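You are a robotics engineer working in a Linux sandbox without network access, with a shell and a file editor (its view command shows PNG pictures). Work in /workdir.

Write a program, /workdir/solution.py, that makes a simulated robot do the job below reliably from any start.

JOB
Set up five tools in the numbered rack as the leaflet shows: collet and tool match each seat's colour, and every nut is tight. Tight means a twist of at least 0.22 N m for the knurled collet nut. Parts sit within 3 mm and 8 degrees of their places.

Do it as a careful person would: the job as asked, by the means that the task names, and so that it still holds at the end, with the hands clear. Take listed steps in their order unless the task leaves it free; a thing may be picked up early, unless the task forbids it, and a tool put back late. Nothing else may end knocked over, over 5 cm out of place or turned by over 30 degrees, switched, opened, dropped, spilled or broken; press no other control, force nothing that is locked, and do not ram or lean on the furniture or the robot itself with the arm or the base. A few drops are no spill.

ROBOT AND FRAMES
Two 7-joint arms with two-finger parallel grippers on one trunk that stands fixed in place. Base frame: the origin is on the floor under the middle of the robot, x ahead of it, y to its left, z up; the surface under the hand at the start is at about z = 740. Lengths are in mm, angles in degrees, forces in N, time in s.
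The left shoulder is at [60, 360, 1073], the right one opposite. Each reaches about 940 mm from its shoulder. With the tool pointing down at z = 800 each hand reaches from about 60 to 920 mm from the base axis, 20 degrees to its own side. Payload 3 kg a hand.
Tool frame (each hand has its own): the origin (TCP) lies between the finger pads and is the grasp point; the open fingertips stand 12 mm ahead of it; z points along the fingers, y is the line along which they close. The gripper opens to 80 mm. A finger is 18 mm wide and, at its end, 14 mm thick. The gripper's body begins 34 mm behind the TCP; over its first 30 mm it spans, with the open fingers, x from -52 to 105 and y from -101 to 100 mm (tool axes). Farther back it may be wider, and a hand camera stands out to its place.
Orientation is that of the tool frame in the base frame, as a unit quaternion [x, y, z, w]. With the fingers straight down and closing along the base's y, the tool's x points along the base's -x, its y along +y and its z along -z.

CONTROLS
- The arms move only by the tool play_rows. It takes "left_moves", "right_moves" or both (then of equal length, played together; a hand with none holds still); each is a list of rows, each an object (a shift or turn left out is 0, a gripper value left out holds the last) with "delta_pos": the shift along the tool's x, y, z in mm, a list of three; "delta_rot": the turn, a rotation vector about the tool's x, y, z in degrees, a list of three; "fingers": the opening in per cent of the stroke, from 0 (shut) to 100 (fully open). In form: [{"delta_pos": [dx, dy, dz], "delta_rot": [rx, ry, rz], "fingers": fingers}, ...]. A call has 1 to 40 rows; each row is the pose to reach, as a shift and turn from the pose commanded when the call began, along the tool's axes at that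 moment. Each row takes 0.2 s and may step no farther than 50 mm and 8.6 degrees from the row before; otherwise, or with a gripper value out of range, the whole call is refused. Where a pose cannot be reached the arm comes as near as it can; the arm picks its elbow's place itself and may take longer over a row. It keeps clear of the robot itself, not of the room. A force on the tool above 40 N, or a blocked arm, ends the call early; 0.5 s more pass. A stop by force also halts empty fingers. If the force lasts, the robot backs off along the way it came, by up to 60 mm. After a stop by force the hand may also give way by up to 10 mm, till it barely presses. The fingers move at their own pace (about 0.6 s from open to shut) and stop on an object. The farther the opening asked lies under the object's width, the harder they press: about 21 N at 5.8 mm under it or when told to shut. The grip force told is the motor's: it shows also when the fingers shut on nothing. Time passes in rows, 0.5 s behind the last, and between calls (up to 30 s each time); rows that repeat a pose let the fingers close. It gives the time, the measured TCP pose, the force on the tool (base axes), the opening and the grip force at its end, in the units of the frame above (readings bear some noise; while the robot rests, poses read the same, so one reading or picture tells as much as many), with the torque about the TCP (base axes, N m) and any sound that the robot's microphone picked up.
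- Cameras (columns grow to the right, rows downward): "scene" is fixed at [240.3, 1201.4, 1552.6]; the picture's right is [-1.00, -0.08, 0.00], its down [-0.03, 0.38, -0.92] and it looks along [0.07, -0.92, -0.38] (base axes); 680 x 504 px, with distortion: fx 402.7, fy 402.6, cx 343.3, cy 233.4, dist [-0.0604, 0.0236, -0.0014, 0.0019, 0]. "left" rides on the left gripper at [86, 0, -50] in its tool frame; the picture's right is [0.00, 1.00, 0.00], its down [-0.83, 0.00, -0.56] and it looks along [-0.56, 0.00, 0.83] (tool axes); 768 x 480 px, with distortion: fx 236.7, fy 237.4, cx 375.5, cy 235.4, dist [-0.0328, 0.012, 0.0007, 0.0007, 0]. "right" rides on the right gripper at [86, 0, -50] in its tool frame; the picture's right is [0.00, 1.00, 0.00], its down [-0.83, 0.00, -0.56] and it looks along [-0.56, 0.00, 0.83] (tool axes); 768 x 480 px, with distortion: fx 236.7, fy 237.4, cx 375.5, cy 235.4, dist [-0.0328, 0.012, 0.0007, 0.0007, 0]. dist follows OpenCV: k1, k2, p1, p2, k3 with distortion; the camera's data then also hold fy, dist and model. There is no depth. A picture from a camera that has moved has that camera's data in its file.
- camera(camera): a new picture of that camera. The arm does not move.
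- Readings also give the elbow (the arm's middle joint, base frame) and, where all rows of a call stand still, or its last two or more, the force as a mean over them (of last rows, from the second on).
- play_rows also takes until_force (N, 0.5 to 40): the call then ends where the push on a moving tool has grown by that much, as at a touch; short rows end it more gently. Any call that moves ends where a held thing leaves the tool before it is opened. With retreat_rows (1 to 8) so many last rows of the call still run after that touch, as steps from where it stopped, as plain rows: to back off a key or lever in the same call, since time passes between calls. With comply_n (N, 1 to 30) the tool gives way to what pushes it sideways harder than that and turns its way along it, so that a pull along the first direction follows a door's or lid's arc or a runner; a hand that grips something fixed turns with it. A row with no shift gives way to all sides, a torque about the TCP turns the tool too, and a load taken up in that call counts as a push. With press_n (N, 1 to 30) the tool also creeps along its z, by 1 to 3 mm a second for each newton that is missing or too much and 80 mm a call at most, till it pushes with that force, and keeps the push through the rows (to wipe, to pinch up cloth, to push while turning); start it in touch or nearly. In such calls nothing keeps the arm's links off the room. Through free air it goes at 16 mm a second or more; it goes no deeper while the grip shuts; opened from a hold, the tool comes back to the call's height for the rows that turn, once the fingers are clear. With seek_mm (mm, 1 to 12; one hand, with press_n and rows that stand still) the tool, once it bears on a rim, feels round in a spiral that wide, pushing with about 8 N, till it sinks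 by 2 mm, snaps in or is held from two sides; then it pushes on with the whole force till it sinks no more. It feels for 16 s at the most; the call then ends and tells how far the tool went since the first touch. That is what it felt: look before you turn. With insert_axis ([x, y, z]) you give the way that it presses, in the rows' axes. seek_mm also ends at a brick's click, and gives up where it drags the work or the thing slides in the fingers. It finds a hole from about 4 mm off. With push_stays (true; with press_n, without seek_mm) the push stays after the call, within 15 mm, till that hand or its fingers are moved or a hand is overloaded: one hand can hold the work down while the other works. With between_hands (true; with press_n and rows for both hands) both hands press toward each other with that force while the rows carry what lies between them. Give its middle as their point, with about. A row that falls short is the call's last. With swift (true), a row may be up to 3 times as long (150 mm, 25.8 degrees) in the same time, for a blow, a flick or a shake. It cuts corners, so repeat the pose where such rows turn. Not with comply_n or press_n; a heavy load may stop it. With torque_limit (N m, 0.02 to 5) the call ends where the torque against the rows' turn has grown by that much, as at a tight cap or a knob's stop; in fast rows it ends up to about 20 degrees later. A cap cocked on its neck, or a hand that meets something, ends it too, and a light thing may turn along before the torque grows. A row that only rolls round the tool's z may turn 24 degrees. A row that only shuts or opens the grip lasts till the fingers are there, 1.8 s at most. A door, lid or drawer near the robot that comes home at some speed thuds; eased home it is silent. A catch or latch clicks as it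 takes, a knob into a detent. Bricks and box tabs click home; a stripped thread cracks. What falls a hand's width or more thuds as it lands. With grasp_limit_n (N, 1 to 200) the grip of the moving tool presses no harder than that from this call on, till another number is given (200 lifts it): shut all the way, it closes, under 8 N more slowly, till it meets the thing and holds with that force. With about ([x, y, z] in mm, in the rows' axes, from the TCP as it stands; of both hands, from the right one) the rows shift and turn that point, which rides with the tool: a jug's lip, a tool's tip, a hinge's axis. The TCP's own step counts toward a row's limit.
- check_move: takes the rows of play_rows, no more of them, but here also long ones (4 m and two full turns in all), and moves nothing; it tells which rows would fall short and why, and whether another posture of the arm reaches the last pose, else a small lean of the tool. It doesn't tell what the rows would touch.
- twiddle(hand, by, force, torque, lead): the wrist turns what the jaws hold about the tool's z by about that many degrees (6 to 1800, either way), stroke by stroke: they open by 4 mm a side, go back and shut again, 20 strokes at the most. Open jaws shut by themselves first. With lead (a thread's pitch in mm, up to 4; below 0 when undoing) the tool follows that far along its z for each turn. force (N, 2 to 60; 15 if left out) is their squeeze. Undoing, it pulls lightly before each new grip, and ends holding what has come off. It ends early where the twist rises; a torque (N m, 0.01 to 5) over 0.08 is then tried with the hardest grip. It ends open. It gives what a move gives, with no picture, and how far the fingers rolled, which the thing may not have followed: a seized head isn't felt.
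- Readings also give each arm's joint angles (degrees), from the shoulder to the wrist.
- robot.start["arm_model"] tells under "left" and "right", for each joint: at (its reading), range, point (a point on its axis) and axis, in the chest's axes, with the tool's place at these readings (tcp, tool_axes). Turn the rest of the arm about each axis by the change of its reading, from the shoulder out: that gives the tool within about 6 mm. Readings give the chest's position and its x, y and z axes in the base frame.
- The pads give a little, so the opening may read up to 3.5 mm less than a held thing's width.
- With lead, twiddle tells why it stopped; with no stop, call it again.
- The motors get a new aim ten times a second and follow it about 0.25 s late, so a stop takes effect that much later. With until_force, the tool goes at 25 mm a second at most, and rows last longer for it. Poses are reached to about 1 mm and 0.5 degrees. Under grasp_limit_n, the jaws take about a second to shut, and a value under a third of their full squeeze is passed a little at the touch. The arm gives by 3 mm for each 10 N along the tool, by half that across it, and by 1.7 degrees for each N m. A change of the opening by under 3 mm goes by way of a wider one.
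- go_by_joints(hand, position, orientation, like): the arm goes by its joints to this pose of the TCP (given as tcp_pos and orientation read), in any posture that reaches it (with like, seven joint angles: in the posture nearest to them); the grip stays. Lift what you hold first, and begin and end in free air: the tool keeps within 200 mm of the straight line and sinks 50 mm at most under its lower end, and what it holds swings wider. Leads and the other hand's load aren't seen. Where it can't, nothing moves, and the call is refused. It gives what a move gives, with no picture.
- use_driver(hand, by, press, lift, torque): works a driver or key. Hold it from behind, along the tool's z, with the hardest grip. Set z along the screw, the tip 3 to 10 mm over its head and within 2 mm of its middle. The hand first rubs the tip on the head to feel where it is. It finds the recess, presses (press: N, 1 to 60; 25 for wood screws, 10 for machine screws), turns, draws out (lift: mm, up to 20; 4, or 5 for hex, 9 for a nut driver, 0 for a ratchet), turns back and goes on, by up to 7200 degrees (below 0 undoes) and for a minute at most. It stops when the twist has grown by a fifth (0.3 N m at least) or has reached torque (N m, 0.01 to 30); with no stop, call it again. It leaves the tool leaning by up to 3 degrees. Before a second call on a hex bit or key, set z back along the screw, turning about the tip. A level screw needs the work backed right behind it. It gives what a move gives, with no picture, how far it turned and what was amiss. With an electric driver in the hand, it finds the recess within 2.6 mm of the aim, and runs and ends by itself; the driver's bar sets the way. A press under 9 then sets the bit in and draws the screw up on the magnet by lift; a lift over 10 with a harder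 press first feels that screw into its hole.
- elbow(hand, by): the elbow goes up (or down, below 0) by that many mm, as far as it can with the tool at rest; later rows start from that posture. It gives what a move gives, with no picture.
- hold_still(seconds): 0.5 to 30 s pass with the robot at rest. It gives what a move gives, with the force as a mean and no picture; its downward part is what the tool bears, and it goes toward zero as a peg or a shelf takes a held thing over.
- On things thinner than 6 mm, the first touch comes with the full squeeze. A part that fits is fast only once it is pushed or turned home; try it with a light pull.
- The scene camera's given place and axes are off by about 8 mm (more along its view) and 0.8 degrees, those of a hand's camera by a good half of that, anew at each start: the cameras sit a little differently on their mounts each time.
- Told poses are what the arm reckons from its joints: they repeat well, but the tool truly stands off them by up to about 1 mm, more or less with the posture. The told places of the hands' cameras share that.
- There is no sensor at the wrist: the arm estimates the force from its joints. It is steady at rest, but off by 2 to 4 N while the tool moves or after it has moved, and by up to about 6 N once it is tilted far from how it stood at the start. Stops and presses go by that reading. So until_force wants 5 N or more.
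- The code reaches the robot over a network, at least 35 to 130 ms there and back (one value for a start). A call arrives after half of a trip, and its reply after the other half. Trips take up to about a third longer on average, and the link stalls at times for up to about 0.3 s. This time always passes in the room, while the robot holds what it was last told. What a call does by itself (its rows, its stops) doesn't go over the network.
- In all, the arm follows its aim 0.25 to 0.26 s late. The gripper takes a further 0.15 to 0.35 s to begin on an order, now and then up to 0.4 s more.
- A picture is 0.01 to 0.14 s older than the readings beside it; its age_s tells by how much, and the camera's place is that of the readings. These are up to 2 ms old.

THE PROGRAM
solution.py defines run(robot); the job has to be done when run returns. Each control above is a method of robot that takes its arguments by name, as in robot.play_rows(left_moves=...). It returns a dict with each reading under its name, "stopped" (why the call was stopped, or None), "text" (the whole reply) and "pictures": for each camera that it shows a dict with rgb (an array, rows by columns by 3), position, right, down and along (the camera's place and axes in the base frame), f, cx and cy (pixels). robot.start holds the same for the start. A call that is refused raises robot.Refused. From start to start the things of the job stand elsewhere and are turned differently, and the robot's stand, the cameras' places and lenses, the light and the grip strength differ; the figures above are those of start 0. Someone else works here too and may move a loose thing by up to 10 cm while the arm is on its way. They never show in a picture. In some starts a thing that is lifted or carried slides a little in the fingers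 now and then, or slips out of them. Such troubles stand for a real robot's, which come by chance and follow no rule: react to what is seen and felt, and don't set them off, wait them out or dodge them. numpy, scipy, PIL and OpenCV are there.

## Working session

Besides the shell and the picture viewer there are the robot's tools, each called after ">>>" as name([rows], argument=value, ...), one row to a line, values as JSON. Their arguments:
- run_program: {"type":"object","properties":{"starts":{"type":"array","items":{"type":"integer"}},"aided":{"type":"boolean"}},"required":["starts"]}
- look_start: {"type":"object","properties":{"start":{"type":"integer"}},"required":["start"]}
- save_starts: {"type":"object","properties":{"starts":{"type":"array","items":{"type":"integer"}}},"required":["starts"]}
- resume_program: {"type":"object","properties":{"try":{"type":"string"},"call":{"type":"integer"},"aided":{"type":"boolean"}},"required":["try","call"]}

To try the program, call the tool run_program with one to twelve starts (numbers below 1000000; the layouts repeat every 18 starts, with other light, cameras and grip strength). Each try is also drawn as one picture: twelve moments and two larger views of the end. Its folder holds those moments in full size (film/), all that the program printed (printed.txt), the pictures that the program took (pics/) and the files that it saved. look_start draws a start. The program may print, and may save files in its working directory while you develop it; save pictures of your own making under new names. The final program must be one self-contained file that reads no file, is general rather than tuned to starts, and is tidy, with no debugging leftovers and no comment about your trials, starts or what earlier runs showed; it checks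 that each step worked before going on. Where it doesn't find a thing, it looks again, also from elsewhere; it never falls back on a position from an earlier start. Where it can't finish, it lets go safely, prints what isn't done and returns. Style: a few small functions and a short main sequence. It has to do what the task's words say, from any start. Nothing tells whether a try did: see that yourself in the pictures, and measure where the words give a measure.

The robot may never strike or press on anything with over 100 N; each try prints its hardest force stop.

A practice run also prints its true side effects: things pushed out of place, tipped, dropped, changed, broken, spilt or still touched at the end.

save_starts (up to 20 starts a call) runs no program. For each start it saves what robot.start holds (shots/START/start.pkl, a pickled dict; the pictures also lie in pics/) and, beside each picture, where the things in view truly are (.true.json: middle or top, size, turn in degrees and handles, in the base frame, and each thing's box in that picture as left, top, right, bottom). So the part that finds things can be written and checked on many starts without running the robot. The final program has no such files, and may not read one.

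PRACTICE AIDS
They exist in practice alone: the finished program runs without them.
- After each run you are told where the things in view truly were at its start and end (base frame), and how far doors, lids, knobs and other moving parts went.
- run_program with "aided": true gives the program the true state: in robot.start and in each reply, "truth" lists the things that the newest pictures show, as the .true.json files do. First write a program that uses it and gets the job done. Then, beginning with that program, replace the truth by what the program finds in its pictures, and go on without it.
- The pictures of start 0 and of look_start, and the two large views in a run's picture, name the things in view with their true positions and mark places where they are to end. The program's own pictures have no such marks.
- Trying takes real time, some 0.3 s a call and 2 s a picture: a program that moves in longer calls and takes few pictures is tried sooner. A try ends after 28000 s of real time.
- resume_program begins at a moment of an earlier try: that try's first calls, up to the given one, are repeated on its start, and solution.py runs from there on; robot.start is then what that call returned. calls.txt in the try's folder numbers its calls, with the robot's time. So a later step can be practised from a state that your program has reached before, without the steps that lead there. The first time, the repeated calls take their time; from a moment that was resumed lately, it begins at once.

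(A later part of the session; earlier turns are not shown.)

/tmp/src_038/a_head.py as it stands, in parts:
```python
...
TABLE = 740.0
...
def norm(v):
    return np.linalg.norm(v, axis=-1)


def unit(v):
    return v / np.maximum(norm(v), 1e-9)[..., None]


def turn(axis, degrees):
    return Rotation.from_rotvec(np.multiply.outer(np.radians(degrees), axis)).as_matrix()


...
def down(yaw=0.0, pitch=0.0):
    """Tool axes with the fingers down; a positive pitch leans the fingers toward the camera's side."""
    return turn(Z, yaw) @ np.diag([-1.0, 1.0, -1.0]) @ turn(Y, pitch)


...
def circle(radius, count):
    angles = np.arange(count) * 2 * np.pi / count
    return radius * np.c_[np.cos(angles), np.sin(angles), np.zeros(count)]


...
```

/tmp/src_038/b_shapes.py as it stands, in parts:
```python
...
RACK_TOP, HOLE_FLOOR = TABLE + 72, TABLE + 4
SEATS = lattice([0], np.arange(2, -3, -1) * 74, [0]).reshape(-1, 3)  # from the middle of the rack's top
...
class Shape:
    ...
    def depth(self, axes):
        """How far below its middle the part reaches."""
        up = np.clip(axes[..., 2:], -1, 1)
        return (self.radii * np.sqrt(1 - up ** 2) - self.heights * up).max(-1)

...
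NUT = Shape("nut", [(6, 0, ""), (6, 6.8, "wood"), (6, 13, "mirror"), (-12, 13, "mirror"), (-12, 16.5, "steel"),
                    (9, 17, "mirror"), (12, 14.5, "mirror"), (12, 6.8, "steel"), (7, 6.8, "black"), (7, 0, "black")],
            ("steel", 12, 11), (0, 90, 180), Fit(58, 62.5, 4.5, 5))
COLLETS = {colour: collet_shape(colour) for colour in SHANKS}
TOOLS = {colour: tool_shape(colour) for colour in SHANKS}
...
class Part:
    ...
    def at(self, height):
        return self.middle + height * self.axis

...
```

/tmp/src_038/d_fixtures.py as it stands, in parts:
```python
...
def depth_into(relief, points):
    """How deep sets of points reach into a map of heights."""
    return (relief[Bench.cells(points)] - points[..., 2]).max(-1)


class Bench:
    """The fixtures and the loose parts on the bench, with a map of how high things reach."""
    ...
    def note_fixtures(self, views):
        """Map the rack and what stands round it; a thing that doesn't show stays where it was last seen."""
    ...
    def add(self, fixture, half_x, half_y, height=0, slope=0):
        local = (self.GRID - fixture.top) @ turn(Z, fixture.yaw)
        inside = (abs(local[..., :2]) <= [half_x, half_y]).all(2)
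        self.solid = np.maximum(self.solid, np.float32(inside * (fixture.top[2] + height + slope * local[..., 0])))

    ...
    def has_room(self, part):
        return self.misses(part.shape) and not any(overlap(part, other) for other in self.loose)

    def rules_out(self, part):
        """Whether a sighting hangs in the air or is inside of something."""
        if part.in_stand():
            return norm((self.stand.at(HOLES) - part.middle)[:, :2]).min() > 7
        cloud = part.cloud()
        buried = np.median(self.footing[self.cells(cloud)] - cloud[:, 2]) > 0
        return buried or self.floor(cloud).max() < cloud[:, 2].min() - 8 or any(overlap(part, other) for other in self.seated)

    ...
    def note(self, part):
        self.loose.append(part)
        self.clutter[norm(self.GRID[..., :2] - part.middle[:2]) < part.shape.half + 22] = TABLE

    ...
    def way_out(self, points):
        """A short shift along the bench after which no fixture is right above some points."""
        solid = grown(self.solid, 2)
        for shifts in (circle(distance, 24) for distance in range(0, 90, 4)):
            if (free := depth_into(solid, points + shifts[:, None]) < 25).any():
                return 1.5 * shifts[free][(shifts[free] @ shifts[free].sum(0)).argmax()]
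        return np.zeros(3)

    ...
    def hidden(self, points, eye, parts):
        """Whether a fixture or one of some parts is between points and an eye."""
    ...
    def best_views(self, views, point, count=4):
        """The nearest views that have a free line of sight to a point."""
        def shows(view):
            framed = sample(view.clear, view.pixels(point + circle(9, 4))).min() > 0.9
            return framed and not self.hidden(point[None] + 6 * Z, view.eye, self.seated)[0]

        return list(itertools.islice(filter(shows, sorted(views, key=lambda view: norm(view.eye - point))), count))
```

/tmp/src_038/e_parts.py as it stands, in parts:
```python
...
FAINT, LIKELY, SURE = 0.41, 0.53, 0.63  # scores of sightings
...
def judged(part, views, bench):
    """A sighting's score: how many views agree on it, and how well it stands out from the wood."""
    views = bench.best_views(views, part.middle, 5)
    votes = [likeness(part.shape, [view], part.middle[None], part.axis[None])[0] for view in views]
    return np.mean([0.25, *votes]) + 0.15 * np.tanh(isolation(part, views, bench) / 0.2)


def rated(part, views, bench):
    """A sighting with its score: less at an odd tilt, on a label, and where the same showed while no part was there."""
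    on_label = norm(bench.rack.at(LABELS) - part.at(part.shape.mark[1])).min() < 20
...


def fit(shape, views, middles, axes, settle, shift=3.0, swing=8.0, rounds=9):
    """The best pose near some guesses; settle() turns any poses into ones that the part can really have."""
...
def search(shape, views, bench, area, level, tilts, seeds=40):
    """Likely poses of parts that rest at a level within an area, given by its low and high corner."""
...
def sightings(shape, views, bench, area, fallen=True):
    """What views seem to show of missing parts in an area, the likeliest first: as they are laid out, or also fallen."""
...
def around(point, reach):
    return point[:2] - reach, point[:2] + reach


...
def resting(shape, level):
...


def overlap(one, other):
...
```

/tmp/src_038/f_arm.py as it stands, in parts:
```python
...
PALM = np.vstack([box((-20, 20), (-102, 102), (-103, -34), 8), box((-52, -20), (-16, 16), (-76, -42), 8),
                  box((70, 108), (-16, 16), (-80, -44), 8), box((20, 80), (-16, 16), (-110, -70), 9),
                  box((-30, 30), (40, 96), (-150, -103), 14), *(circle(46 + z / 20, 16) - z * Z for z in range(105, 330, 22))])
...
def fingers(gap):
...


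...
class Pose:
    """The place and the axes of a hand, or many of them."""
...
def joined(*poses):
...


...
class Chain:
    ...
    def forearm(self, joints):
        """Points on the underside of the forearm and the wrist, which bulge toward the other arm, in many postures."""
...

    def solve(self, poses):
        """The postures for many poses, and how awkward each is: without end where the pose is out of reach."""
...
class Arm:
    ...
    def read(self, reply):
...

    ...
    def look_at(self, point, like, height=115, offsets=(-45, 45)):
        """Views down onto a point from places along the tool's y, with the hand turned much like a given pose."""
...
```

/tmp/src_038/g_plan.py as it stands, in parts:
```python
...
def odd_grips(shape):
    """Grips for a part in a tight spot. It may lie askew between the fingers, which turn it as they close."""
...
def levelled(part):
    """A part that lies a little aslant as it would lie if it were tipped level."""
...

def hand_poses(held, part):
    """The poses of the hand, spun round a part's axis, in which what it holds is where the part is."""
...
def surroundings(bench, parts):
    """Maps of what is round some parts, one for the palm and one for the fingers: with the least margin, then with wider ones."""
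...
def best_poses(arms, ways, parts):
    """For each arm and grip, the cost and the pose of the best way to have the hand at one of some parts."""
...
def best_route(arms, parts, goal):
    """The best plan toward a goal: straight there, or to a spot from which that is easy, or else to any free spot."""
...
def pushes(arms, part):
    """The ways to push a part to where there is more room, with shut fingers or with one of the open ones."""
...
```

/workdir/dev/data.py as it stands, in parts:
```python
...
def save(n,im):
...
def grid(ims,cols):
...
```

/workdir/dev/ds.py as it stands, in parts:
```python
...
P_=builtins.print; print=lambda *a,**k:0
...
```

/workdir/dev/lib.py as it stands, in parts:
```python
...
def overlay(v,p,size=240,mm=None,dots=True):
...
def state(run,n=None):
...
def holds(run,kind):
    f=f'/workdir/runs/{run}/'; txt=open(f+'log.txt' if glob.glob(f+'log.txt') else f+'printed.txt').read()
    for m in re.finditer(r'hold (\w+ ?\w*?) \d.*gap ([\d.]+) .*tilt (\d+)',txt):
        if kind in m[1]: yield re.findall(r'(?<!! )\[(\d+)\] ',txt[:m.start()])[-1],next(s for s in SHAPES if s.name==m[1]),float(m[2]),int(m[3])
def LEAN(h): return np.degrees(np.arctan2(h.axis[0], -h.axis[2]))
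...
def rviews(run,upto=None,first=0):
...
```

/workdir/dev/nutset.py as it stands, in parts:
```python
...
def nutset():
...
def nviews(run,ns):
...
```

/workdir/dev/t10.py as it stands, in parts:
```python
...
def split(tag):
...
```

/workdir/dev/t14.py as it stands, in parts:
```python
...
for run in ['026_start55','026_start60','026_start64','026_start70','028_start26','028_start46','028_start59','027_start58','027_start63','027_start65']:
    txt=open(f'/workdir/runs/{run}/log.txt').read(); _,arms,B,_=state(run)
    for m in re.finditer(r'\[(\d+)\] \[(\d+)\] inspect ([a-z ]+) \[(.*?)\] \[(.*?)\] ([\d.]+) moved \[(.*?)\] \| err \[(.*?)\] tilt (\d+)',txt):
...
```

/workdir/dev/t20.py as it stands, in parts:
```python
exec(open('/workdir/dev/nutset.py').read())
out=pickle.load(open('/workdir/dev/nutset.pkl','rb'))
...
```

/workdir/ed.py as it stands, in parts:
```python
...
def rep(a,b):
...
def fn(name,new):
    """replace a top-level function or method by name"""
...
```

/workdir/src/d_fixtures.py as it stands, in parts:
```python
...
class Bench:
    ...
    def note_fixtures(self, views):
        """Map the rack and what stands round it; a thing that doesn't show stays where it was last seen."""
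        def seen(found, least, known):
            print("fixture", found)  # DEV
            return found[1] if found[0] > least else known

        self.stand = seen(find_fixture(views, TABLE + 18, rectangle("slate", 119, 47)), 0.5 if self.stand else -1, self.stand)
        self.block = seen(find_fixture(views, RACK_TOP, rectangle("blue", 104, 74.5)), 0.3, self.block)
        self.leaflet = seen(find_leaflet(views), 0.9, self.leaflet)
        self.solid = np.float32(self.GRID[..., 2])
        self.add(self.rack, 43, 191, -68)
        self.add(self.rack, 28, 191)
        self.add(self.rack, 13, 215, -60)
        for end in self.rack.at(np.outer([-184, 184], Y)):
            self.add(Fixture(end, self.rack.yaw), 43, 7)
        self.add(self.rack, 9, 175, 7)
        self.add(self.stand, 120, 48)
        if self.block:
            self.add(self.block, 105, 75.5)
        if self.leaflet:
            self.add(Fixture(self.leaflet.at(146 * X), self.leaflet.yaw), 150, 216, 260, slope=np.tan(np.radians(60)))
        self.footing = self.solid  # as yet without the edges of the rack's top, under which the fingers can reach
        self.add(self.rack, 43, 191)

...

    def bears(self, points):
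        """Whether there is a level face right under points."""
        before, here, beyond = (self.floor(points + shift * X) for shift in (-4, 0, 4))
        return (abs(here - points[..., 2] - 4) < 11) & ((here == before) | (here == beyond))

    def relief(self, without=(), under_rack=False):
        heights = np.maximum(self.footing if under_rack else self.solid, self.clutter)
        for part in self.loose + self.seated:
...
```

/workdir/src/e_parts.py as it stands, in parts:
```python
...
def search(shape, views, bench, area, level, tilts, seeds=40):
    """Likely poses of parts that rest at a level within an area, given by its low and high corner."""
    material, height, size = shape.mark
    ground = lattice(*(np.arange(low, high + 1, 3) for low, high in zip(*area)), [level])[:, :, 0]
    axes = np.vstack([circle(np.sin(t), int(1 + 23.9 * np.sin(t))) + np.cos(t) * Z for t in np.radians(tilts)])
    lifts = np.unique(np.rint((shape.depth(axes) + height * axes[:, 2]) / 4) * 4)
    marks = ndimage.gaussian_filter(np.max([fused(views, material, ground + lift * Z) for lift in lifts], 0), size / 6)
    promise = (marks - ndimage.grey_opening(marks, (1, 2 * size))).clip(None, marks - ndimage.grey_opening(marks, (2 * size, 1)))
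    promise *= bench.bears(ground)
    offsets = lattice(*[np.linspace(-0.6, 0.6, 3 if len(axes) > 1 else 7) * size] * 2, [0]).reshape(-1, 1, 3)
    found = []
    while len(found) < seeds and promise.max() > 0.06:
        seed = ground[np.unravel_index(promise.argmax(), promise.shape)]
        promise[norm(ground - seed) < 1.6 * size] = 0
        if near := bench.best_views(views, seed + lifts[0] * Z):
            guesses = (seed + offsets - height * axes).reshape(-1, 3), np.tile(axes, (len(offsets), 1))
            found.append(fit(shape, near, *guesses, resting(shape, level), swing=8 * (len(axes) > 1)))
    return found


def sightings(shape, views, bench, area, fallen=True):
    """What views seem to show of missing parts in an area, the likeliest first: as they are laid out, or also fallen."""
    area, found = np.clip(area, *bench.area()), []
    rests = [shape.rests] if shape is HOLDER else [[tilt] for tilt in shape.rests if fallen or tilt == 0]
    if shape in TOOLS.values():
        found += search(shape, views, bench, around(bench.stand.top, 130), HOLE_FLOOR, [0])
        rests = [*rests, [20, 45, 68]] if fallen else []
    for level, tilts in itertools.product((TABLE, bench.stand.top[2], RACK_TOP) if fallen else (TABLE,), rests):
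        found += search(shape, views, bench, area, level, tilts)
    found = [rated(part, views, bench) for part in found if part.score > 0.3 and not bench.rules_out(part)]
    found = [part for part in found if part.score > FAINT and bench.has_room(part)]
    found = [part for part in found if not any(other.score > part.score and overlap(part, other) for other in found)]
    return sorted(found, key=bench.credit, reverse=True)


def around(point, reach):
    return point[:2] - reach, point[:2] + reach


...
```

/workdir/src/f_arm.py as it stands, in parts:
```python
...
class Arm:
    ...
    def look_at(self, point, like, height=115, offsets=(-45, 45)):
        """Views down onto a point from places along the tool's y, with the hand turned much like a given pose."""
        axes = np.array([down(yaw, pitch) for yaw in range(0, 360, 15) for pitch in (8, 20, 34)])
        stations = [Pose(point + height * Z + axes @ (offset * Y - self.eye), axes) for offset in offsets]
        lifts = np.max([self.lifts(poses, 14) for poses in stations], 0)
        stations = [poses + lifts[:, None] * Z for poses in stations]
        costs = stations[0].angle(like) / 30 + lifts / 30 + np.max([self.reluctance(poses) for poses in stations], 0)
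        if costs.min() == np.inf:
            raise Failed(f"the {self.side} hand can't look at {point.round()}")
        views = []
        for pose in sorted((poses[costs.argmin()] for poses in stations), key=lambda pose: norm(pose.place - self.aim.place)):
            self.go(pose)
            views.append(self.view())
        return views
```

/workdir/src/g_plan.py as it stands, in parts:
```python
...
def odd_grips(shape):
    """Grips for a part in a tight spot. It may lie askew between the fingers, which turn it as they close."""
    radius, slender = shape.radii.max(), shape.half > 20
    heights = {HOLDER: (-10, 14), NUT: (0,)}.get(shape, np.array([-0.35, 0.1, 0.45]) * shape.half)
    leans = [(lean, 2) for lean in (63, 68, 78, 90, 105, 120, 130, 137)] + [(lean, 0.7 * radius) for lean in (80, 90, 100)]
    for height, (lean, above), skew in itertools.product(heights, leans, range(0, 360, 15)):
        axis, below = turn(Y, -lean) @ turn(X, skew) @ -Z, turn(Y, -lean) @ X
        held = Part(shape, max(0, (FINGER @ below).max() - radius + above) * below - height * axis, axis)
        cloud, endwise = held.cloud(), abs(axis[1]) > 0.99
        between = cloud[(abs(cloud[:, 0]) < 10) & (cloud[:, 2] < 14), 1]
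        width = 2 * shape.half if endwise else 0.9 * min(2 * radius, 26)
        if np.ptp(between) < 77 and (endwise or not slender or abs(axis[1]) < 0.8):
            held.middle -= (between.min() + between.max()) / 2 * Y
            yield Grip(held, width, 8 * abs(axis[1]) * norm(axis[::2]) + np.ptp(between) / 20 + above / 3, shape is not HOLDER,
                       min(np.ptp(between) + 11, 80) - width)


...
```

View /workdir/v/a.png

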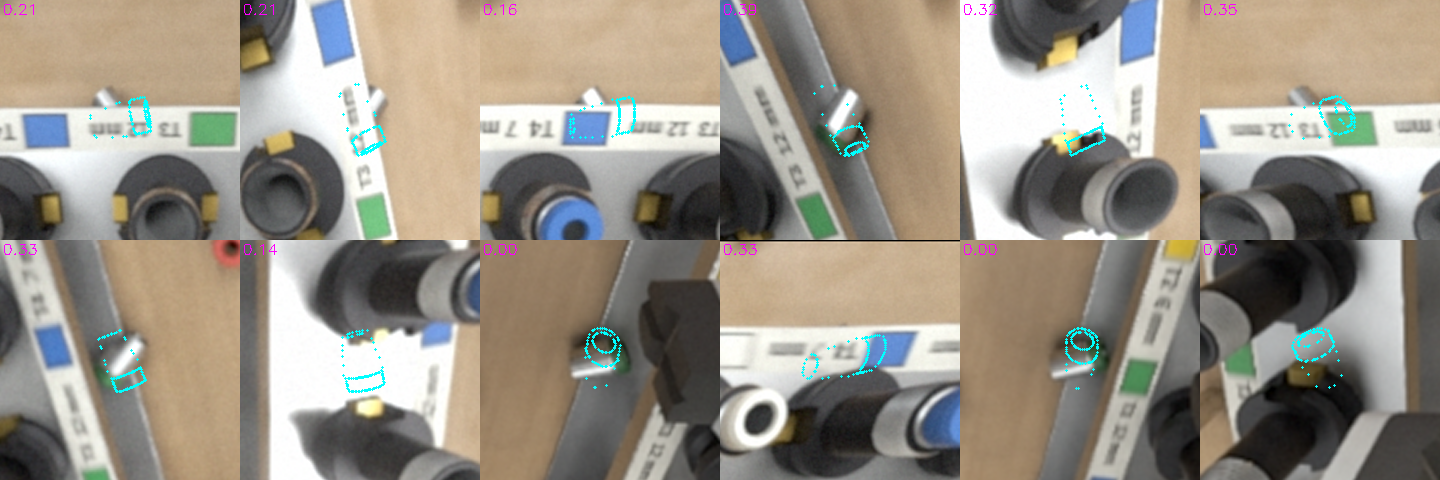

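```bash
cd /workdir; cat > /tmp/e2.py <<'E'
from ed import *
fn('bears','''
    def bears(self, points):
        """Whether there is a level face right under points."""
        cells = [self.cells(points + shift * X) for shift in (-4, 0, 4)]
        before, here, beyond = (np.array([self.solid[cell], self.footing[cell]]) for cell in cells)
        return ((abs(here - points[..., 2] - 4) < 11) & ((here == before) | (here == beyond))).any(0)
''')
rep('''            found.append(fit(shape, near, *guesses, resting(shape, level), swing=8 * (len(axes) > 1)))''',
'''            base = HOLE_FLOOR if bench.footing[Bench.cells(seed)] == HOLE_FLOOR > level else level
            found.append(fit(shape, near, *guesses, resting(shape, base), swing=8 * (len(axes) > 1)))''')
E
PYTHONPATH=. python /tmp/e2.py; cat > /tmp/a.py <<'E'
exec(open('/workdir/dev/nutset.py').read())
run='038_start84'
bench=state(run,502)[2]; v0,_,b0=rviews(run); bench.first_views=v0; bench.laid_out=b0.loose
txt=open(f'/workdir/runs/{run}/log.txt').read(); seg=txt[txt.index('call 502 '):]; ims=[]
for line in seg.split('TRUTH')[:8]:
    cs=[int(c) for c in re.findall(r'(?<!! )\[(\d+)\] ',line)]
    views=nviews(run,cs)
    f=sightings(COLLETS['green'],views,bench,around(np.array([540,-76.]),100))
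    P_(cs[0],cs[-1],[(p.middle,p.axis,round(p.score,2)) for p in f])
    r=[p for t in ([83],) for p in search(COLLETS['green'],views,bench,around(np.array([540,-76.]),40),TABLE,t)]
    P_('    ',[(p.middle,p.axis,round(p.score,2),bench.rules_out(p),round(rated(p,views,bench).score,2)) for p in r])
    for p in sorted(r,key=lambda p:-p.score)[:1]: ims+=[overlay(v,p,200,40) for v in bench.best_views(views,p.middle,3)]
save('a',grid(ims,7))
E
python /tmp/a.py
```

```text
507 547 [(array([540.7 , -76.46, 752.55]), array([0.73, 0.67, 0.13]), np.float64(0.64))]
     [(array([540.58, -76.21, 752.52]), array([0.74, 0.66, 0.13]), np.float64(0.76), False, np.float64(0.64)), (array([558.65, -70.83, 752.73]), array([-0.99,  0.03,  0.14]), np.float64(0.53), np.True_, np.float64(0.25))]
550 577 [(array([539.21, -76.75, 753.35]), array([0.71, 0.68, 0.18]), np.float64(0.6))]
     [(array([539.54, -77.26, 753.23]), array([0.7 , 0.69, 0.18]), np.float64(0.79), False, np.float64(0.6))]
580 607 [(array([539.25, -76.68, 752.8 ]), array([0.77, 0.64, 0.09]), np.float64(0.6))]
     [(array([539.  , -76.6 , 753.13]), array([0.76, 0.62, 0.17]), np.float64(0.77), False, np.float64(0.6))]
610 637 [(array([538.75, -76.07, 752.7 ]), array([0.81, 0.57, 0.14]), np.float64(0.6)), (array([575.37, -15.2 , 822.09]), array([-0.95, -0.21,  0.24]), np.float64(0.49))]
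     [(array([538.72, -76.25, 752.66]), array([0.8 , 0.59, 0.14]), np.float64(0.74), False, np.float64(0.61))]
640 667 [(array([539.06, -75.93, 755.46]), array([0.74, 0.58, 0.33]), np.float64(0.55))]
     [(array([539.03, -76.07, 752.91]), array([0.8 , 0.6 , 0.08]), np.float64(0.78), False, np.float64(0.63))]
670 705 [(array([540.45, -75.97, 752.6 ]), array([0.76, 0.63, 0.12]), np.float64(0.65))]
     [(array([540.58, -76.09, 753.05]), array([0.74, 0.65, 0.17]), np.float64(0.76), False, np.float64(0.65)), (array([553.06, -32.6 , 748.75]), array([-0.72, -0.68,  0.14]), np.float64(0.26), np.True_, np.float64(0.25))]
708 735 [(array([529.46, -36.09, 825.28]), array([0.88, 0.04, 0.47]), np.float64(0.56)), (array([539.91, -75.87, 753.73]), array([0.75, 0.63, 0.21]), np.float64(0.49))]
     [(array([540.17, -76.75, 752.73]), array([0.75, 0.65, 0.1 ]), np.float64(0.67), False, np.float64(0.5))]
738 773 [(array([538.87, -76.15, 753.89]), array([0.73, 0.65, 0.22]), np.float64(0.59))]
     [(array([552.22, -49.12, 748.6 ]), array([-0.99,  0.03,  0.14]), np.float64(0.32), np.True_, np.float64(0.25)), (array([534.62, -73.61, 756.35]), array([ 0.93,  0.29, -0.24]), np.float64(0.76), False, np.float64(0.44)), (array([538.93, -76.18, 753.97]), array([0.73, 0.65, 0.23]), np.float64(0.76), False, np.float64(0.59))]
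```

View /workdir/v/a.png

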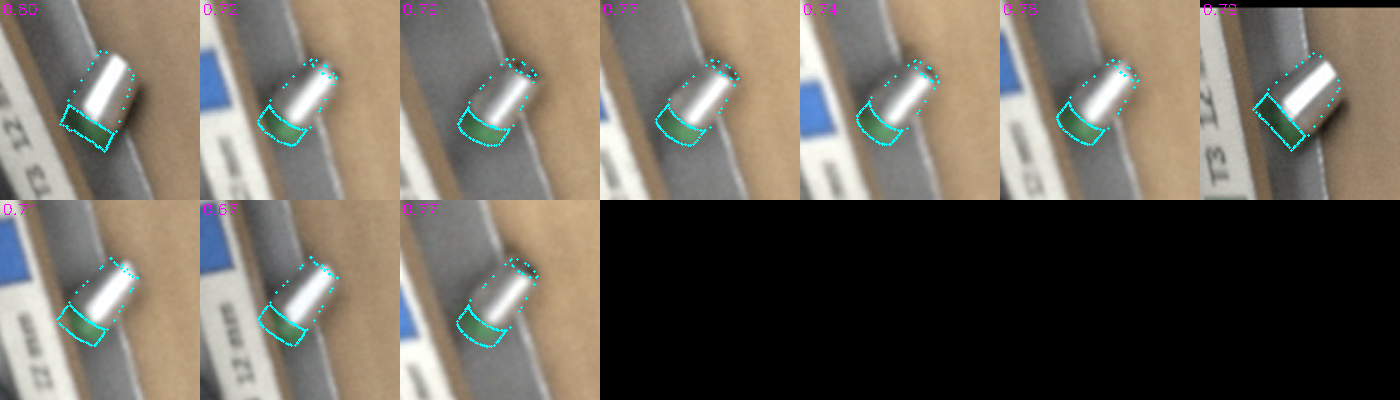

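```bash
cd /workdir; cat > /tmp/e3.py <<'E'
from ed import *
rep('''        stations = [Pose(point + height * Z + axes @ (offset * Y - self.eye), axes) for offset in offsets]
''','''        sight = height * Z + 2.5 * self.bench.way_out(point + circle(10, 8))
        axes = axes[abs(np.degrees(np.arctan2(sight @ axes[..., 0].T, -sight @ axes[..., 2].T)) - 21) < 18]
        stations = [Pose(point + sight + axes @ (offset * Y - self.eye), axes) for offset in offsets]
''')
rep('''    found = [part for part in found if part.score > FAINT and bench.has_room(part)]
''','''    bench.loose = [other for other in bench.loose if not any(ousts(part, other, views, bench) for part in found)]
    found = [part for part in found if part.score > FAINT and bench.has_room(part)]
''')
rep('''def around(point, reach):''','''def ousts(sighting, part, views, bench):
    """Whether a sighting shows so much better than a part noted in its place that this must have been moved."""
    return sighting.score > LIKELY and overlap(sighting, part) and sighting.score > judged(part, views, bench) + 0.2


def around(point, reach):''')
E
PYTHONPATH=. python /tmp/e3.py; cat > /tmp/a.py <<'E'
exec(open('/workdir/dev/nutset.py').read())
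run='038_start84'
_,arms,bench,_=state(run,502)
p=Part(COLLETS['green'],np.array([540.7 , -76.46, 752.55]),unit(np.array([0.73, 0.67, 0.13])),0.7); bench.note(p)
t=time.time(); plan=best_route(arms,[p],Part(p.shape,bench.rack.at(SEATS)[2]+60*Z,Z)); P_(plan.cost,plan.arm.side,plan.pose,plan.grip.width,time.time()-t)
for a in arms:
    a.go=lambda pose,a=a:P_(a.side,'eye',pose.at(a.eye[None]),pose.axes[:,2],bench.hidden(p.at(14)[None]+6*Z,pose.at(a.eye[None])[0],[])); a.view=lambda:0
    a.look_at(p.at(14),plan.pose,125); a.look_at(p.middle,Pose(p.middle,down(0)),131,(-60,60)); a.look_at(p.middle,Pose(p.middle,down(-80*a.sign)),131,(-60,60))
run='038_start88'
_,arms,bench,_=state(run,309); v0,_,b0=rviews(run); bench.first_views=v0; bench.laid_out=b0.loose
views=rviews(run,352,342)[0]
P_([(p.shape.name,p.middle.round(),round(judged(p,views,bench),2)) for p in bench.loose])
P_([(p.middle,p.score) for p in sightings(COLLETS['white'],views,bench,around(np.array([650,-50.]),190))]); P_(len(bench.loose))
E
python /tmp/a.py
```

```text
inf left Pose(place=array([526.24, -89.73, 749.98]), axes=array([[ 0.58,  0.68,  0.45],
       [ 0.54, -0.74,  0.41],
       [ 0.61, -0.  , -0.79]])) 15.899999999999999 6.588178634643555
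left eye [[400.93 -67.07 910.9 ]] [ 0.    0.14 -0.99] [False]
left eye [[490.93 -67.07 910.9 ]] [ 0.    0.14 -0.99] [False]
left eye [[496.23 -18.5  949.13]] [-0.13  0.04 -0.99] [ True]
left eye [[ 465.17 -134.42  949.13]] [-0.13  0.04 -0.99] [False]
left eye [[420.7  -76.46 914.61]] [ 0.    0.14 -0.99] [False]
left eye [[540.7  -76.46 914.61]] [ 0.    0.14 -0.99] [ True]
right eye [[484.9  -89.57 906.2 ]] [ 0.28  0.48 -0.83] [False]
right eye [[406.96 -44.57 906.2 ]] [ 0.28  0.48 -0.83] [False]
right eye [[480.7  -16.46 969.67]] [-0.14  0.   -0.99] [False]
right eye [[ 480.7  -136.46  969.67]] [-0.14  0.   -0.99] [False]
right eye [[538.66 -91.99 958.92]] [-0.04 -0.13 -0.99] [ True]
right eye [[422.74 -60.93 958.92]] [-0.04 -0.13 -0.99] [False]
[('red collet', array([661.,  95., 756.]), np.float64(0.91)), ('blue tool', array([ 751., -150.,  782.]), np.float64(0.69)), ('green collet', array([ 605., -207.,  756.]), np.float64(0.25)), ('yellow collet', array([666.,  29., 756.]), np.float64(0.76)), ('nut', array([ 508., -353.,  752.]), np.float64(0.25)), ('nut', array([426., -39., 752.]), np.float64(0.77)), ('white tool', array([ 559., -150.,  782.]), np.float64(0.52)), ('nut', array([ 624., -298.,  752.]), np.float64(0.25)), ('green tool', array([ 703., -150.,  782.]), np.float64(0.67)), ('yellow tool', array([ 607., -150.,  782.]), np.float64(0.25)), ('red tool', array([ 655., -150.,  782.]), np.float64(0.68)), ('nut', array([ 770., -287.,  752.]), np.float64(0.72)), ('nut', array([676., -28., 752.]), np.float64(0.36)), ('blue collet', array([357., -82., 756.]), np.float64(0.75))]
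[(array([664.68, -27.23, 749.16]), np.float64(0.6943716001605825)), (array([694.91, -44.44, 749.12]), np.float64(0.660284502912646)), (array([553.67, -24.98, 821.36]), np.float64(0.4635621476441065)), (array([580.36, -44.8 , 766.53]), np.float64(0.42784093518798255))]
13
```

```bash
cd /workdir; cat > /tmp/e3.py <<'E'
from ed import *
rep("(63, 68, 78, 90, 105, 120, 130, 137)","(63, 68, 78, 90, 105, 120, 130, 137, 145, 152)")
E
PYTHONPATH=. python /tmp/e3.py; cat > /tmp/a.py <<'E'
exec(open('/workdir/dev/nutset.py').read())
run='038_start84'
_,arms,bench,_=state(run,502)
p=Part(COLLETS['green'],np.array([540.7 , -76.46, 752.55]),unit(np.array([0.73, 0.67, 0.13])),0.7); bench.note(p)
t=time.time(); plan=best_route(arms,[p],Part(p.shape,bench.rack.at(SEATS)[2]+60*Z,Z)); P_(plan.cost,plan.arm.side,plan.pose,plan.grip,time.time()-t)
P_(sorted([(round(q.cost,1),q.gap,q.shift.round().tolist()) for q in pushes(arms,p) if q.cost<np.inf])[:5])
ways=list(odd_grips(p.shape)); r=best_poses(arms,ways,[p]); P_(sorted([(round(c,1),q.axes[:,2].round(2).tolist(),round(g.held.axis[1],2)) for (c,q),g in zip(r,ways*2) if c<np.inf])[:10])
E
python /tmp/a.py
```

```text
inf left Pose(place=array([526.24, -89.73, 749.98]), axes=array([[ 0.58,  0.68,  0.45],
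       [ 0.54, -0.74,  0.41],
       [ 0.61, -0.  , -0.79]])) Grip(held=Part(shape=<x.Shape object at 0x7f5aa8aa10f0>, middle=array([17.14, -0.  ,  9.9 ]), axis=array([ 0.87, -0.  ,  0.5 ]), score=1.0), width=15.899999999999999, cost=4.033333333333333, level=False, play=13.5) 6.845984697341919
[(np.float64(-10.4), 80, [-31.0, 177.0, 0.0]), (np.float64(-5.2), 80, [-18.0, -100.0, 0.0]), (np.float64(3.6), 80, [-2.0, -12.0, 0.0])]
[]
```

```bash
cd /workdir; cat > /tmp/a.py <<'E'
exec(open('/workdir/dev/nutset.py').read())
run='038_start84'
_,arms,bench,_=state(run,502)
p=Part(COLLETS['green'],np.array([540.7 , -76.46, 752.55]),unit(np.array([0.73, 0.67, 0.13])),0.7); bench.note(p)
rel=surroundings(bench,[p]); out=[]
for g in odd_grips(p.shape):
    poses=hand_poses(g.held,levelled(p)); gap=g.width+g.play
    a=depth_into(rel[0][0],poses.at(PALM)); b=depth_into(rel[0][1],poses.at(np.vstack(fingers(gap)))); m=np.maximum(a,b); k=m.argmin()
    out.append((round(m[k],1),round(a[k],1),round(b[k],1),poses.axes[k][:,2].round(2).tolist(),round(g.held.axis[1],2),poses[k]))
for o in sorted(out,key=lambda o:o[0])[:14]:
    P_(o[:5],[(a.chain.solve(joined(o[5])),depth_into(rel[1][0],a.chain.forearm(a.chain.solve(joined(o[5]))[0]))) for a in arms])
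P_([(q.shape.name,q.middle.round()) for q in bench.loose])
E
python /tmp/a.py
```

```text
(np.float64(36.5), np.float64(36.5), np.float64(16.3), [0.52, -0.56, -0.64], np.float64(0.5)) [((array([[ 63.49,  44.85, -19.65, 108.95, 158.  ,  23.76, -91.08]]), array([inf])), array([-126.52])), ((array([[ 51.62,  39.71,  -9.41, 116.78, -65.69,  49.63,  87.65]]), array([0.56])), array([-116.49]))]
(np.float64(36.8), np.float64(36.8), np.float64(36.3), [-0.0, 0.0, -1.0], np.float64(-0.71)) [((array([[  40.28,   43.67,    2.11,  102.91,   -2.63,   33.47, -138.48]]), array([0.])), array([-140.68])), ((array([[  30.81,   33.37,   -0.  ,  123.73,   -0.01,   22.88, -146.71]]), array([0.])), array([-136.68]))]
(np.float64(40.9), np.float64(40.9), np.float64(17.8), [0.66, -0.5, -0.57], np.float64(0.5)) [((array([[ 75.51,  48.36, -30.58, 111.06, 158.  ,  27.48, -99.35]]), array([inf])), array([-140.08])), ((array([[ 52.66,  39.34,  -9.38, 119.58, -79.87,  49.97,  99.22]]), array([0.82])), array([-111.28]))]
(np.float64(41.5), np.float64(41.5), np.float64(41.0), [-0.0, 0.0, -1.0], np.float64(-0.71)) [((array([[  40.25,   44.26,    2.14,  102.68,   -2.72,   33.11, -138.42]]), array([0.])), array([-136.03])), ((array([[  30.81,   34.05,   -0.  ,  123.51,   -0.01,   22.43, -146.71]]), array([0.])), array([-132.03]))]
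(np.float64(41.5), np.float64(35.0), np.float64(41.5), [0.58, -0.41, -0.7], np.float64(-0.5)) [((array([[ 85.44,  55.35, -38.88, 105.35, 158.  ,  15.25, 111.1 ]]), array([inf])), array([-136.58])), ((array([[ 48.54,  36.36,  -9.26, 121.5 , -77.74,  39.81, -84.32]]), array([0.77])), array([-127.14]))]
(np.float64(42.4), np.float64(36.2), np.float64(42.4), [0.37, -0.65, -0.67], np.float64(0.26)) [((array([[ 47.3 ,  42.23,  -4.5 , 108.98, 141.38,  23.27, -69.1 ]]), array([2.47])), array([-70.4])), ((array([[ 50.91,  41.47,  -8.48, 111.95, -52.21,  55.41,  62.54]]), array([0.36])), array([-119.95]))]
(np.float64(42.6), np.float64(42.4), np.float64(42.6), [0.91, -0.17, -0.38], np.float64(-0.5)) [((array([[  99.43,   81.79,  -42.77,  111.52,   54.73,  -27.  , -110.47]]), array([inf])), array([119.3])), ((array([[  51.39,   38.91,   -7.78,  127.38, -118.58,   56.2 ,  -47.62]]), array([1.75])), array([-103.14]))]
(np.float64(42.9), np.float64(42.9), np.float64(16.3), [0.52, -0.56, -0.64], np.float64(-0.5)) [((array([[ 63.53,  44.86, -19.69, 108.94, 158.  ,  23.74,  88.96]]), array([inf])), array([-126.65])), ((array([[ 51.61,  39.7 ,  -9.4 , 116.79, -65.7 ,  49.63, -92.35]]), array([0.56])), array([-116.52]))]
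(np.float64(44.8), np.float64(36.8), np.float64(44.8), [0.82, -0.26, -0.5], np.float64(-0.5)) [((array([[  85.68,   67.35,  -32.75,  117.47,   34.28,  -27.  , -110.6 ]]), array([inf])), array([84.28])), ((array([[  49.28,   37.47,   -7.39,  125.2 , -108.09,   48.6 ,  -57.7 ]]), array([1.46])), array([-113.8]))]
(np.float64(45.5), np.float64(37.8), np.float64(45.5), [0.79, -0.28, -0.54], np.float64(0.5)) [((array([[ 81.12,  63.83, -29.37, 118.66,  29.6 , -27.  ,  67.92]]), array([inf])), array([73.36])), ((array([[  48.93,   37.23,   -7.56,  124.54, -104.34,   46.61,  118.89]]), array([inf])), array([-116.14]))]
(np.float64(46.0), np.float64(46.0), np.float64(46.0), [0.72, -0.45, -0.52], np.float64(-0.5)) [((array([[ 66.95,  45.59, -22.14, 112.43, 158.  ,  31.51,  62.8 ]]), array([inf])), array([-135.07])), ((array([[ 52.76,  39.81,  -9.29, 120.61, -87.23,  50.94, -74.81]]), array([0.96])), array([-106.08]))]
(np.float64(46.5), np.float64(46.5), np.float64(41.3), [0.95, -0.1, -0.29], np.float64(-0.5)) [((array([[ 103.63,   90.99,  -45.56,  100.88,   84.08,  -27.  , -131.08]]), array([inf])), array([130.6])), ((array([[  53.63,   40.59,   -8.88,  128.73, -124.21,   62.2 ,  -41.57]]), array([1.93])), array([-93.07]))]
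(np.float64(46.6), np.float64(43.4), np.float64(46.6), [0.65, -0.46, -0.6], np.float64(0.26)) [((array([[ 92.36,  59.4 , -45.58, 109.25, 158.  ,  23.78, -58.51]]), array([inf])), array([-124.91])), ((array([[ 51.39,  38.21,  -9.17, 120.69, -81.3 ,  47.16,  84.64]]), array([0.84])), array([-116.43]))]
(np.float64(46.8), np.float64(44.7), np.float64(46.8), [0.68, -0.48, -0.55], np.float64(0.5)) [((array([[  73.14,   48.1 ,  -28.3 ,  110.7 ,  158.  ,   28.38, -105.58]]), array([inf])), array([-136.71])), ((array([[ 52.52,  39.78,  -9.43, 119.86, -83.12,  50.1 , 101.79]]), array([1.02])), array([-107.73]))]
[('red collet', array([ 462., -128.,  756.])), ('blue tool', array([ 751., -350.,  782.])), ('nut', array([ 406., -288.,  752.])), ('yellow collet', array([ 877., -375.,  756.])), ('nut', array([ 563., -437.,  752.])), ('nut', array([ 316., -216.,  752.])), ('green tool', array([ 703., -350.,  782.])), ('nut', array([ 793., -488.,  752.])), ('red tool', array([ 655., -350.,  782.])), ('nut', array([ 605., -553.,  752.])), ('white tool', array([ 559., -351.,  782.])), ('yellow tool', array([ 607., -350.,  782.])), ('green collet', array([541., -76., 753.]))]
```

```bash
cd /workdir; cat > /tmp/e3.py <<'E'
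from ed import *
rep("self.add(self.rack, 28, 191)","self.add(self.rack, 18, 191)")
E
PYTHONPATH=. python /tmp/e3.py; cat > /tmp/a.py <<'E'
exec(open('/workdir/dev/nutset.py').read())
run='038_start84'
_,arms,bench,_=state(run,502); v0,_,b0=rviews(run); bench.note_fixtures(v0)
for sh in (COLLETS['green'],NUT,TOOLS['blue']):
  for x in (532,541,548):
    out=[]
    for yaw in (0,42,90,135,180):
        ax=turn(Z,yaw)@turn(Y,83 if 'collet' in sh.name else 90)@Z
        p=Part(sh,np.array([x , -76.46, 744+sh.depth(ax)]),ax,0.7); bench.note(p)
        t=time.time(); plan=best_route(arms,[p],Part(p.shape,bench.rack.at(SEATS)[2]+80*Z,Z))
        out.append(f"{plan.cost:.1f}"+('' if plan.cost<np.inf else str(sorted([(round(float(q.cost),1),q.gap,q.shift.round().tolist()) for q in pushes(arms,p) if q.cost<np.inf])[:1])))
        bench.loose.remove(p)
    P_(sh.name,x,out,flush=True)
E
time python /tmp/a.py
```

```text
green collet 532 ['9.1', '12.0', '8.3', '12.1', '6.8']
green collet 541 ['8.0', 'inf[(-14.2, 80, [-31.0, -177.0, 0.0])]', '9.8', 'inf[(-14.5, 80, [-31.0, -177.0, 0.0])]', 'inf[(-14.1, 80, [-31.0, -177.0, 0.0])]']
green collet 548 ['inf[]', 'inf[(4.6, 80, [-2.0, 12.0, 0.0])]', 'inf[]', 'inf[]', 'inf[]']
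nut 532 ['5.6', '15.5', '8.7', '14.1', '8.6']
nut 541 ['inf[(-14.6, 80, [-31.0, -177.0, 0.0])]', 'inf[(-14.7, 80, [-31.0, -177.0, 0.0])]', '9.1', 'inf[(-14.9, 80, [-31.0, -177.0, 0.0])]', '5.6']
nut 548 ['inf[]', 'inf[]', 'inf[]', 'inf[]', '5.6']
blue tool 532 ['4.3', '8.6', '7.3', '8.6', '11.5']
blue tool 541 ['7.3', '9.6', 'inf[(-2.9, 80, [-6.0, -35.0, 0.0])]', '11.0', '13.0']
blue tool 548 ['7.2', 'inf[]', 'inf[(3.8, 80, [-1.0, -6.0, 0.0])]', 'inf[]', 'inf[]']
real	3m48.212s
user	3m45.664s
sys	0m3.075s
```

```bash
cd /workdir; cat > /tmp/a.py <<'E'
exec(open('/workdir/dev/nutset.py').read())
run='038_start84'
_,arms,bench,_=state(run,502); v0,_,b0=rviews(run); bench.note_fixtures(v0)
p=Part(COLLETS['green'],np.array([540.7 , -76.46, 752.55]),unit(np.array([0.73, 0.67, 0.13])),0.7); bench.note(p)
rel=surroundings(bench,[p]); out=[]
for pitch in range(40,86,5):
    ax=down(180,-pitch); q=joined(Pose(np.array([538,-78,745.5+9*np.sin(np.radians(pitch))+12*np.cos(np.radians(pitch))]),ax))
    pts=q.at(PALM)[0]; d=rel[0][0][Bench.cells(pts)]-pts[:,2]
    P_(pitch,ax[:,2],d.max().round(1),PALM[d.argmax()],pts[d.argmax()],depth_into(rel[0][1],q.at(np.vstack(fingers(45)))),[(a.chain.solve(q)[1],depth_into(rel[1][0],a.chain.forearm(a.chain.solve(q)[0]))) for a in arms])
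E
python /tmp/a.py
```

```text
40 [-0.64  0.   -0.77] 105.3 [ 20.    39.23 -34.  ] [ 575.18 -117.23  773.67] [89.9] [(array([0.05]), array([-43.3])), (array([0.03]), array([-38.65]))]
45 [-0.71  0.   -0.71] 108.8 [ 20.    39.23 -34.  ] [ 576.18 -117.23  770.25] [101.68] [(array([0.28]), array([-48.48])), (array([0.03]), array([-44.75]))]
50 [-0.77  0.   -0.64] 112.4 [ 20.    39.23 -34.  ] [ 576.9  -117.23  766.64] [104.7] [(array([inf]), array([-54.54])), (array([0.03]), array([-45.58]))]
55 [-0.82  0.   -0.57] 116.1 [ 20.    39.23 -34.  ] [ 577.32 -117.23  762.87] [107.93] [(array([inf]), array([-54.87])), (array([0.04]), array([-70.21]))]
60 [-0.87  0.   -0.5 ] 120.0 [ 20.    39.23 -34.  ] [ 577.44 -117.23  758.97] [111.37] [(array([inf]), array([-54.69])), (array([0.04]), array([-63.41]))]
65 [-0.91  0.   -0.42] 133.6 [108. -16. -44.] [623.52 -62.   679.44] [114.97] [(array([inf]), array([-52.42])), (array([0.05]), array([-49.05]))]
70 [-0.94  0.   -0.34] 141.4 [108. -16. -44.] [616.28 -62.   671.62] [118.71] [(array([inf]), array([-44.24])), (array([0.62]), array([-34.18]))]
75 [-0.97  0.   -0.26] 148.6 [108. -16. -44.] [608.45 -62.   664.37] [122.56] [(array([inf]), array([-62.37])), (array([inf]), array([-10.63]))]
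80 [-0.98  0.   -0.17] 174.8 [108. -16. -44.] [600.09 -62.   657.73] [126.5] [(array([inf]), array([-78.45])), (array([inf]), array([-20.15]))]
85 [-1.    0.   -0.09] 210.2 [100.4 -16.  -44. ] [590.58 -62.   659.33] [130.49] [(array([inf]), array([-90.45])), (array([inf]), array([-23.97]))]
```

```bash
cd /workdir; sed -i 's/down(180,-pitch)/down(180,pitch)/' /tmp/a.py; python /tmp/a.py
```

```text
40 [ 0.64 -0.   -0.77] 25.4 [ 77.6 -16.  -44. ] [569.16 -62.   844.06] [-0.5] [(array([5.07]), array([-61.78])), (array([1.88]), array([-126.61]))]
45 [ 0.71 -0.   -0.71] 12.4 [ 92.8 -16.  -44. ] [572.51 -62.   857.08] [-0.5] [(array([4.65]), array([-53.24])), (array([2.03]), array([-125.37]))]
50 [ 0.77 -0.   -0.64] -1.6 [108. -16. -44.] [573.72 -62.   871.12] [-0.5] [(array([4.3]), array([-41.])), (array([2.14]), array([-120.34]))]
55 [ 0.82 -0.   -0.57] -0.2 [-52. -16. -42.] [473.77 -62.   741.25] [-0.5] [(array([inf]), array([-15.15])), (array([2.2]), array([-126.2]))]
60 [ 0.87 -0.   -0.5 ] 5.7 [-52. -16. -42.] [475.63 -62.   735.26] [-0.5] [(array([inf]), array([31.06])), (array([2.24]), array([-125.26]))]
65 [ 0.91 -0.   -0.42] 11.6 [-52. -16. -42.] [477.96 -62.   729.35] [-0.5] [(array([inf]), array([52.37])), (array([2.25]), array([-115.98]))]
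70 [ 0.94 -0.   -0.34] 17.4 [-52. -16. -42.] [480.75 -62.   723.56] [-0.5] [(array([inf]), array([72.71])), (array([2.24]), array([-105.19]))]
75 [ 0.97 -0.   -0.26] 35.0 [ -60.05    0.   -281.  ] [251.03 -78.   772.02] [-0.5] [(array([inf]), array([92.41])), (array([2.22]), array([-88.11]))]
80 [ 0.98 -0.   -0.17] 60.9 [ -60.05    0.   -281.  ] [250.84 -78.   746.1 ] [-0.5] [(array([inf]), array([78.89])), (array([2.17]), array([-74.69]))]
85 [ 1.   -0.   -0.09] 86.8 [ -60.05    0.   -281.  ] [252.84 -78.   720.18] [-0.5] [(array([inf]), array([64.75])), (array([2.11]), array([-60.08]))]
```

```bash
cd /workdir; cat > /tmp/e3.py <<'E'
from ed import *
rep("130, 137, 145, 152)","130, 136, 142)")
E
PYTHONPATH=. python /tmp/e3.py; cat > /tmp/a.py <<'E'
exec(open('/workdir/dev/nutset.py').read())
run='038_start84'
_,arms,bench,_=state(run,502); v0,_,b0=rviews(run); bench.note_fixtures(v0)
sh=[COLLETS['green'],NUT,TOOLS['blue']][int(sys.argv[1])]
for x in (541,548):
    out=[]
    for yaw in (0,42,90,135,180):
        ax=turn(Z,yaw)@turn(Y,83 if 'collet' in sh.name else 90)@Z
        p=Part(sh,np.array([x , -76.46, 744+sh.depth(ax)]),ax,0.7); bench.note(p)
        t=time.time(); plan=best_route(arms,[p],Part(p.shape,bench.rack.at(SEATS)[2]+80*Z,Z))
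        out.append(f"{plan.cost:.1f}"+('' if plan.cost<np.inf else str(sorted([(round(float(q.cost),1),q.gap,q.shift.round().tolist()) for q in pushes(arms,p) if q.cost<np.inf])[:1])))
        bench.loose.remove(p)
    P_(sh.name,x,out,flush=True)
E
nproc; time (for i in 0 1 2; do python /tmp/a.py $i & done; wait)
```

```text
2
nut 541 ['inf[(-14.6, 80, [-31.0, -177.0, 0.0])]', 'inf[(-14.7, 80, [-31.0, -177.0, 0.0])]', '9.1', 'inf[(-14.9, 80, [-31.0, -177.0, 0.0])]', '5.6']
blue tool 541 ['7.5', '9.6', 'inf[(-2.9, 80, [-6.0, -35.0, 0.0])]', '11.0', '13.0']
green collet 541 ['12.8', 'inf[(-14.2, 80, [-31.0, -177.0, 0.0])]', '9.8', '17.5', '8.6']
nut 548 ['inf[]', 'inf[]', 'inf[]', 'inf[]', '5.6']
blue tool 548 ['11.0', 'inf[]', 'inf[(3.8, 80, [-1.0, -6.0, 0.0])]', '16.6', '8.0']
green collet 548 ['inf[]', 'inf[(4.6, 80, [-2.0, 12.0, 0.0])]', 'inf[]', 'inf[]', 'inf[]']
real	1m34.143s
user	2m57.052s
sys	0m0.860s
```

```bash
cd /workdir; cat > /tmp/a.py <<'E'
exec(open('/workdir/dev/nutset.py').read())
run='038_start84'
_,arms,bench,_=state(run,502); v0,_,b0=rviews(run); bench.note_fixtures(v0)
p=Part(COLLETS['green'],np.array([540.7 , -76.46, 752.55]),unit(np.array([0.73, 0.67, 0.13])),0.7); bench.note(p)
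rel=surroundings(bench,[p]); out=[]
for g in odd_grips(p.shape):
    poses=hand_poses(g.held,levelled(p)); gap=g.width+g.play
    a=depth_into(rel[0][0],poses.at(PALM)); b=depth_into(rel[0][1],poses.at(np.vstack(fingers(gap)))); m=np.maximum(a,b); k=m.argmin()
    pts=poses[k].at(PALM); d=rel[0][0][Bench.cells(pts)]-pts[:,2]
    out.append((round(m[k],1),round(a[k],1),round(b[k],1),poses.axes[k][:,2].round(2).tolist(),round(g.held.axis[1],2),PALM[d.argmax()],pts[d.argmax()],poses[k].place))
for o in sorted(out,key=lambda o:o[0])[:6]: P_(*o)
E
python /tmp/a.py
```

```text
6.3 5.7 6.3 [0.79, -0.04, -0.61] -0.5 [ -20. -102.  -34.] [477.94  16.04 735.28] [535.08 -74.02 759.44]
8.2 2.9 8.2 [0.8, -0.2, -0.56] -0.71 [ -20. -102.  -34.] [504.28  29.54 738.14] [536.1  -72.91 759.4 ]
8.4 8.4 3.4 [0.84, 0.1, -0.54] -0.5 [ 13.33 102.   -34.  ] [ 535.47 -173.93  804.57] [535.96 -75.23 759.89]
8.5 8.5 2.2 [0.78, 0.07, -0.62] -0.5 [ 13.33  86.31 -34.  ] [ 535.2  -157.52  804.54] [535.87 -74.97 760.18]
9.4 9.4 7.9 [0.86, -0.18, -0.48] -0.71 [-52. -16. -42.] [474.82 -58.78 731.6 ] [536.14 -72.95 759.24]
12.0 12.0 6.2 [0.57, -0.14, -0.81] 0.5 [-52.   -3.2 -42. ] [553.36 -54.95 820.49] [535.25 -74.44 759.09]
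```

```bash
cd /workdir; cat >> /tmp/a.py <<'E'
P_()
for g in odd_grips(p.shape):
    poses=hand_poses(g.held,levelled(p)); gap=g.width+g.play
    for k in (0,18):
        if norm(poses.axes[k][:,2]-[.79,0,-.62])<.12:
            pts=poses[k].at(PALM); d=rel[0][0][Bench.cells(pts)]-pts[:,2]; F=np.vstack(fingers(gap)); fp=poses[k].at(F); e=rel[0][1][Bench.cells(fp)]-fp[:,2]
            P_(poses[k].place,poses.axes[k][:,2],gap,d.max(),PALM[d.argmax()],e.max(),F[e.argmax()],fp[e.argmax()])
E
python /tmp/a.py | tail -7
```

```text
[537.69 -74.64 760.83] [ 0.72 -0.03 -0.69] 44.44560320335322 11.347328347929306 [ 92.8 -16.  -44. ] 73.52713460969596 [  9.   -22.22  12.  ] [553.51 -53.08 758.97]
[537.69 -74.65 760.5 ] [ 0.79 -0.03 -0.62] 44.38954936396207 -3.1973071604343204 [108. -16. -44.] 72.29098574065961 [  9.   -22.19  12.  ] [553.62 -53.11 760.21]
[542.78 -74.75 760.83] [ 0.72 -0.03 -0.69] 44.22778766160083 16.814289429055748 [ 85.2 -16.  -44. ] 76.76430504975258 [  4.5  -22.11  12.  ] [555.47 -53.16 755.74]
[542.78 -74.87 760.5 ] [ 0.79 -0.03 -0.62] 44.38954936396207 2.791607004995285 [100.4 -16.  -44. ] 79.38304703776998 [  0.   -22.19  12.  ] [553.17 -53.1  753.12]
[546.79 -73.71 760.83] [ 0.72 -0.03 -0.69] 41.8112770992524 22.281090056879293 [ 77.6 -16.  -44. ] 83.23819834891515 [ -4.5  -20.91  12.  ] [553.18 -53.06 749.26]
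[546.77 -74.24 760.5 ] [ 0.79 -0.03 -0.62] 42.80309297412466 15.796952518366652 [ 20.   -70.62 -34.  ] 82.92918912101345 [ -4.5 -21.4  12. ] [554.36 -53.15 749.57]
```

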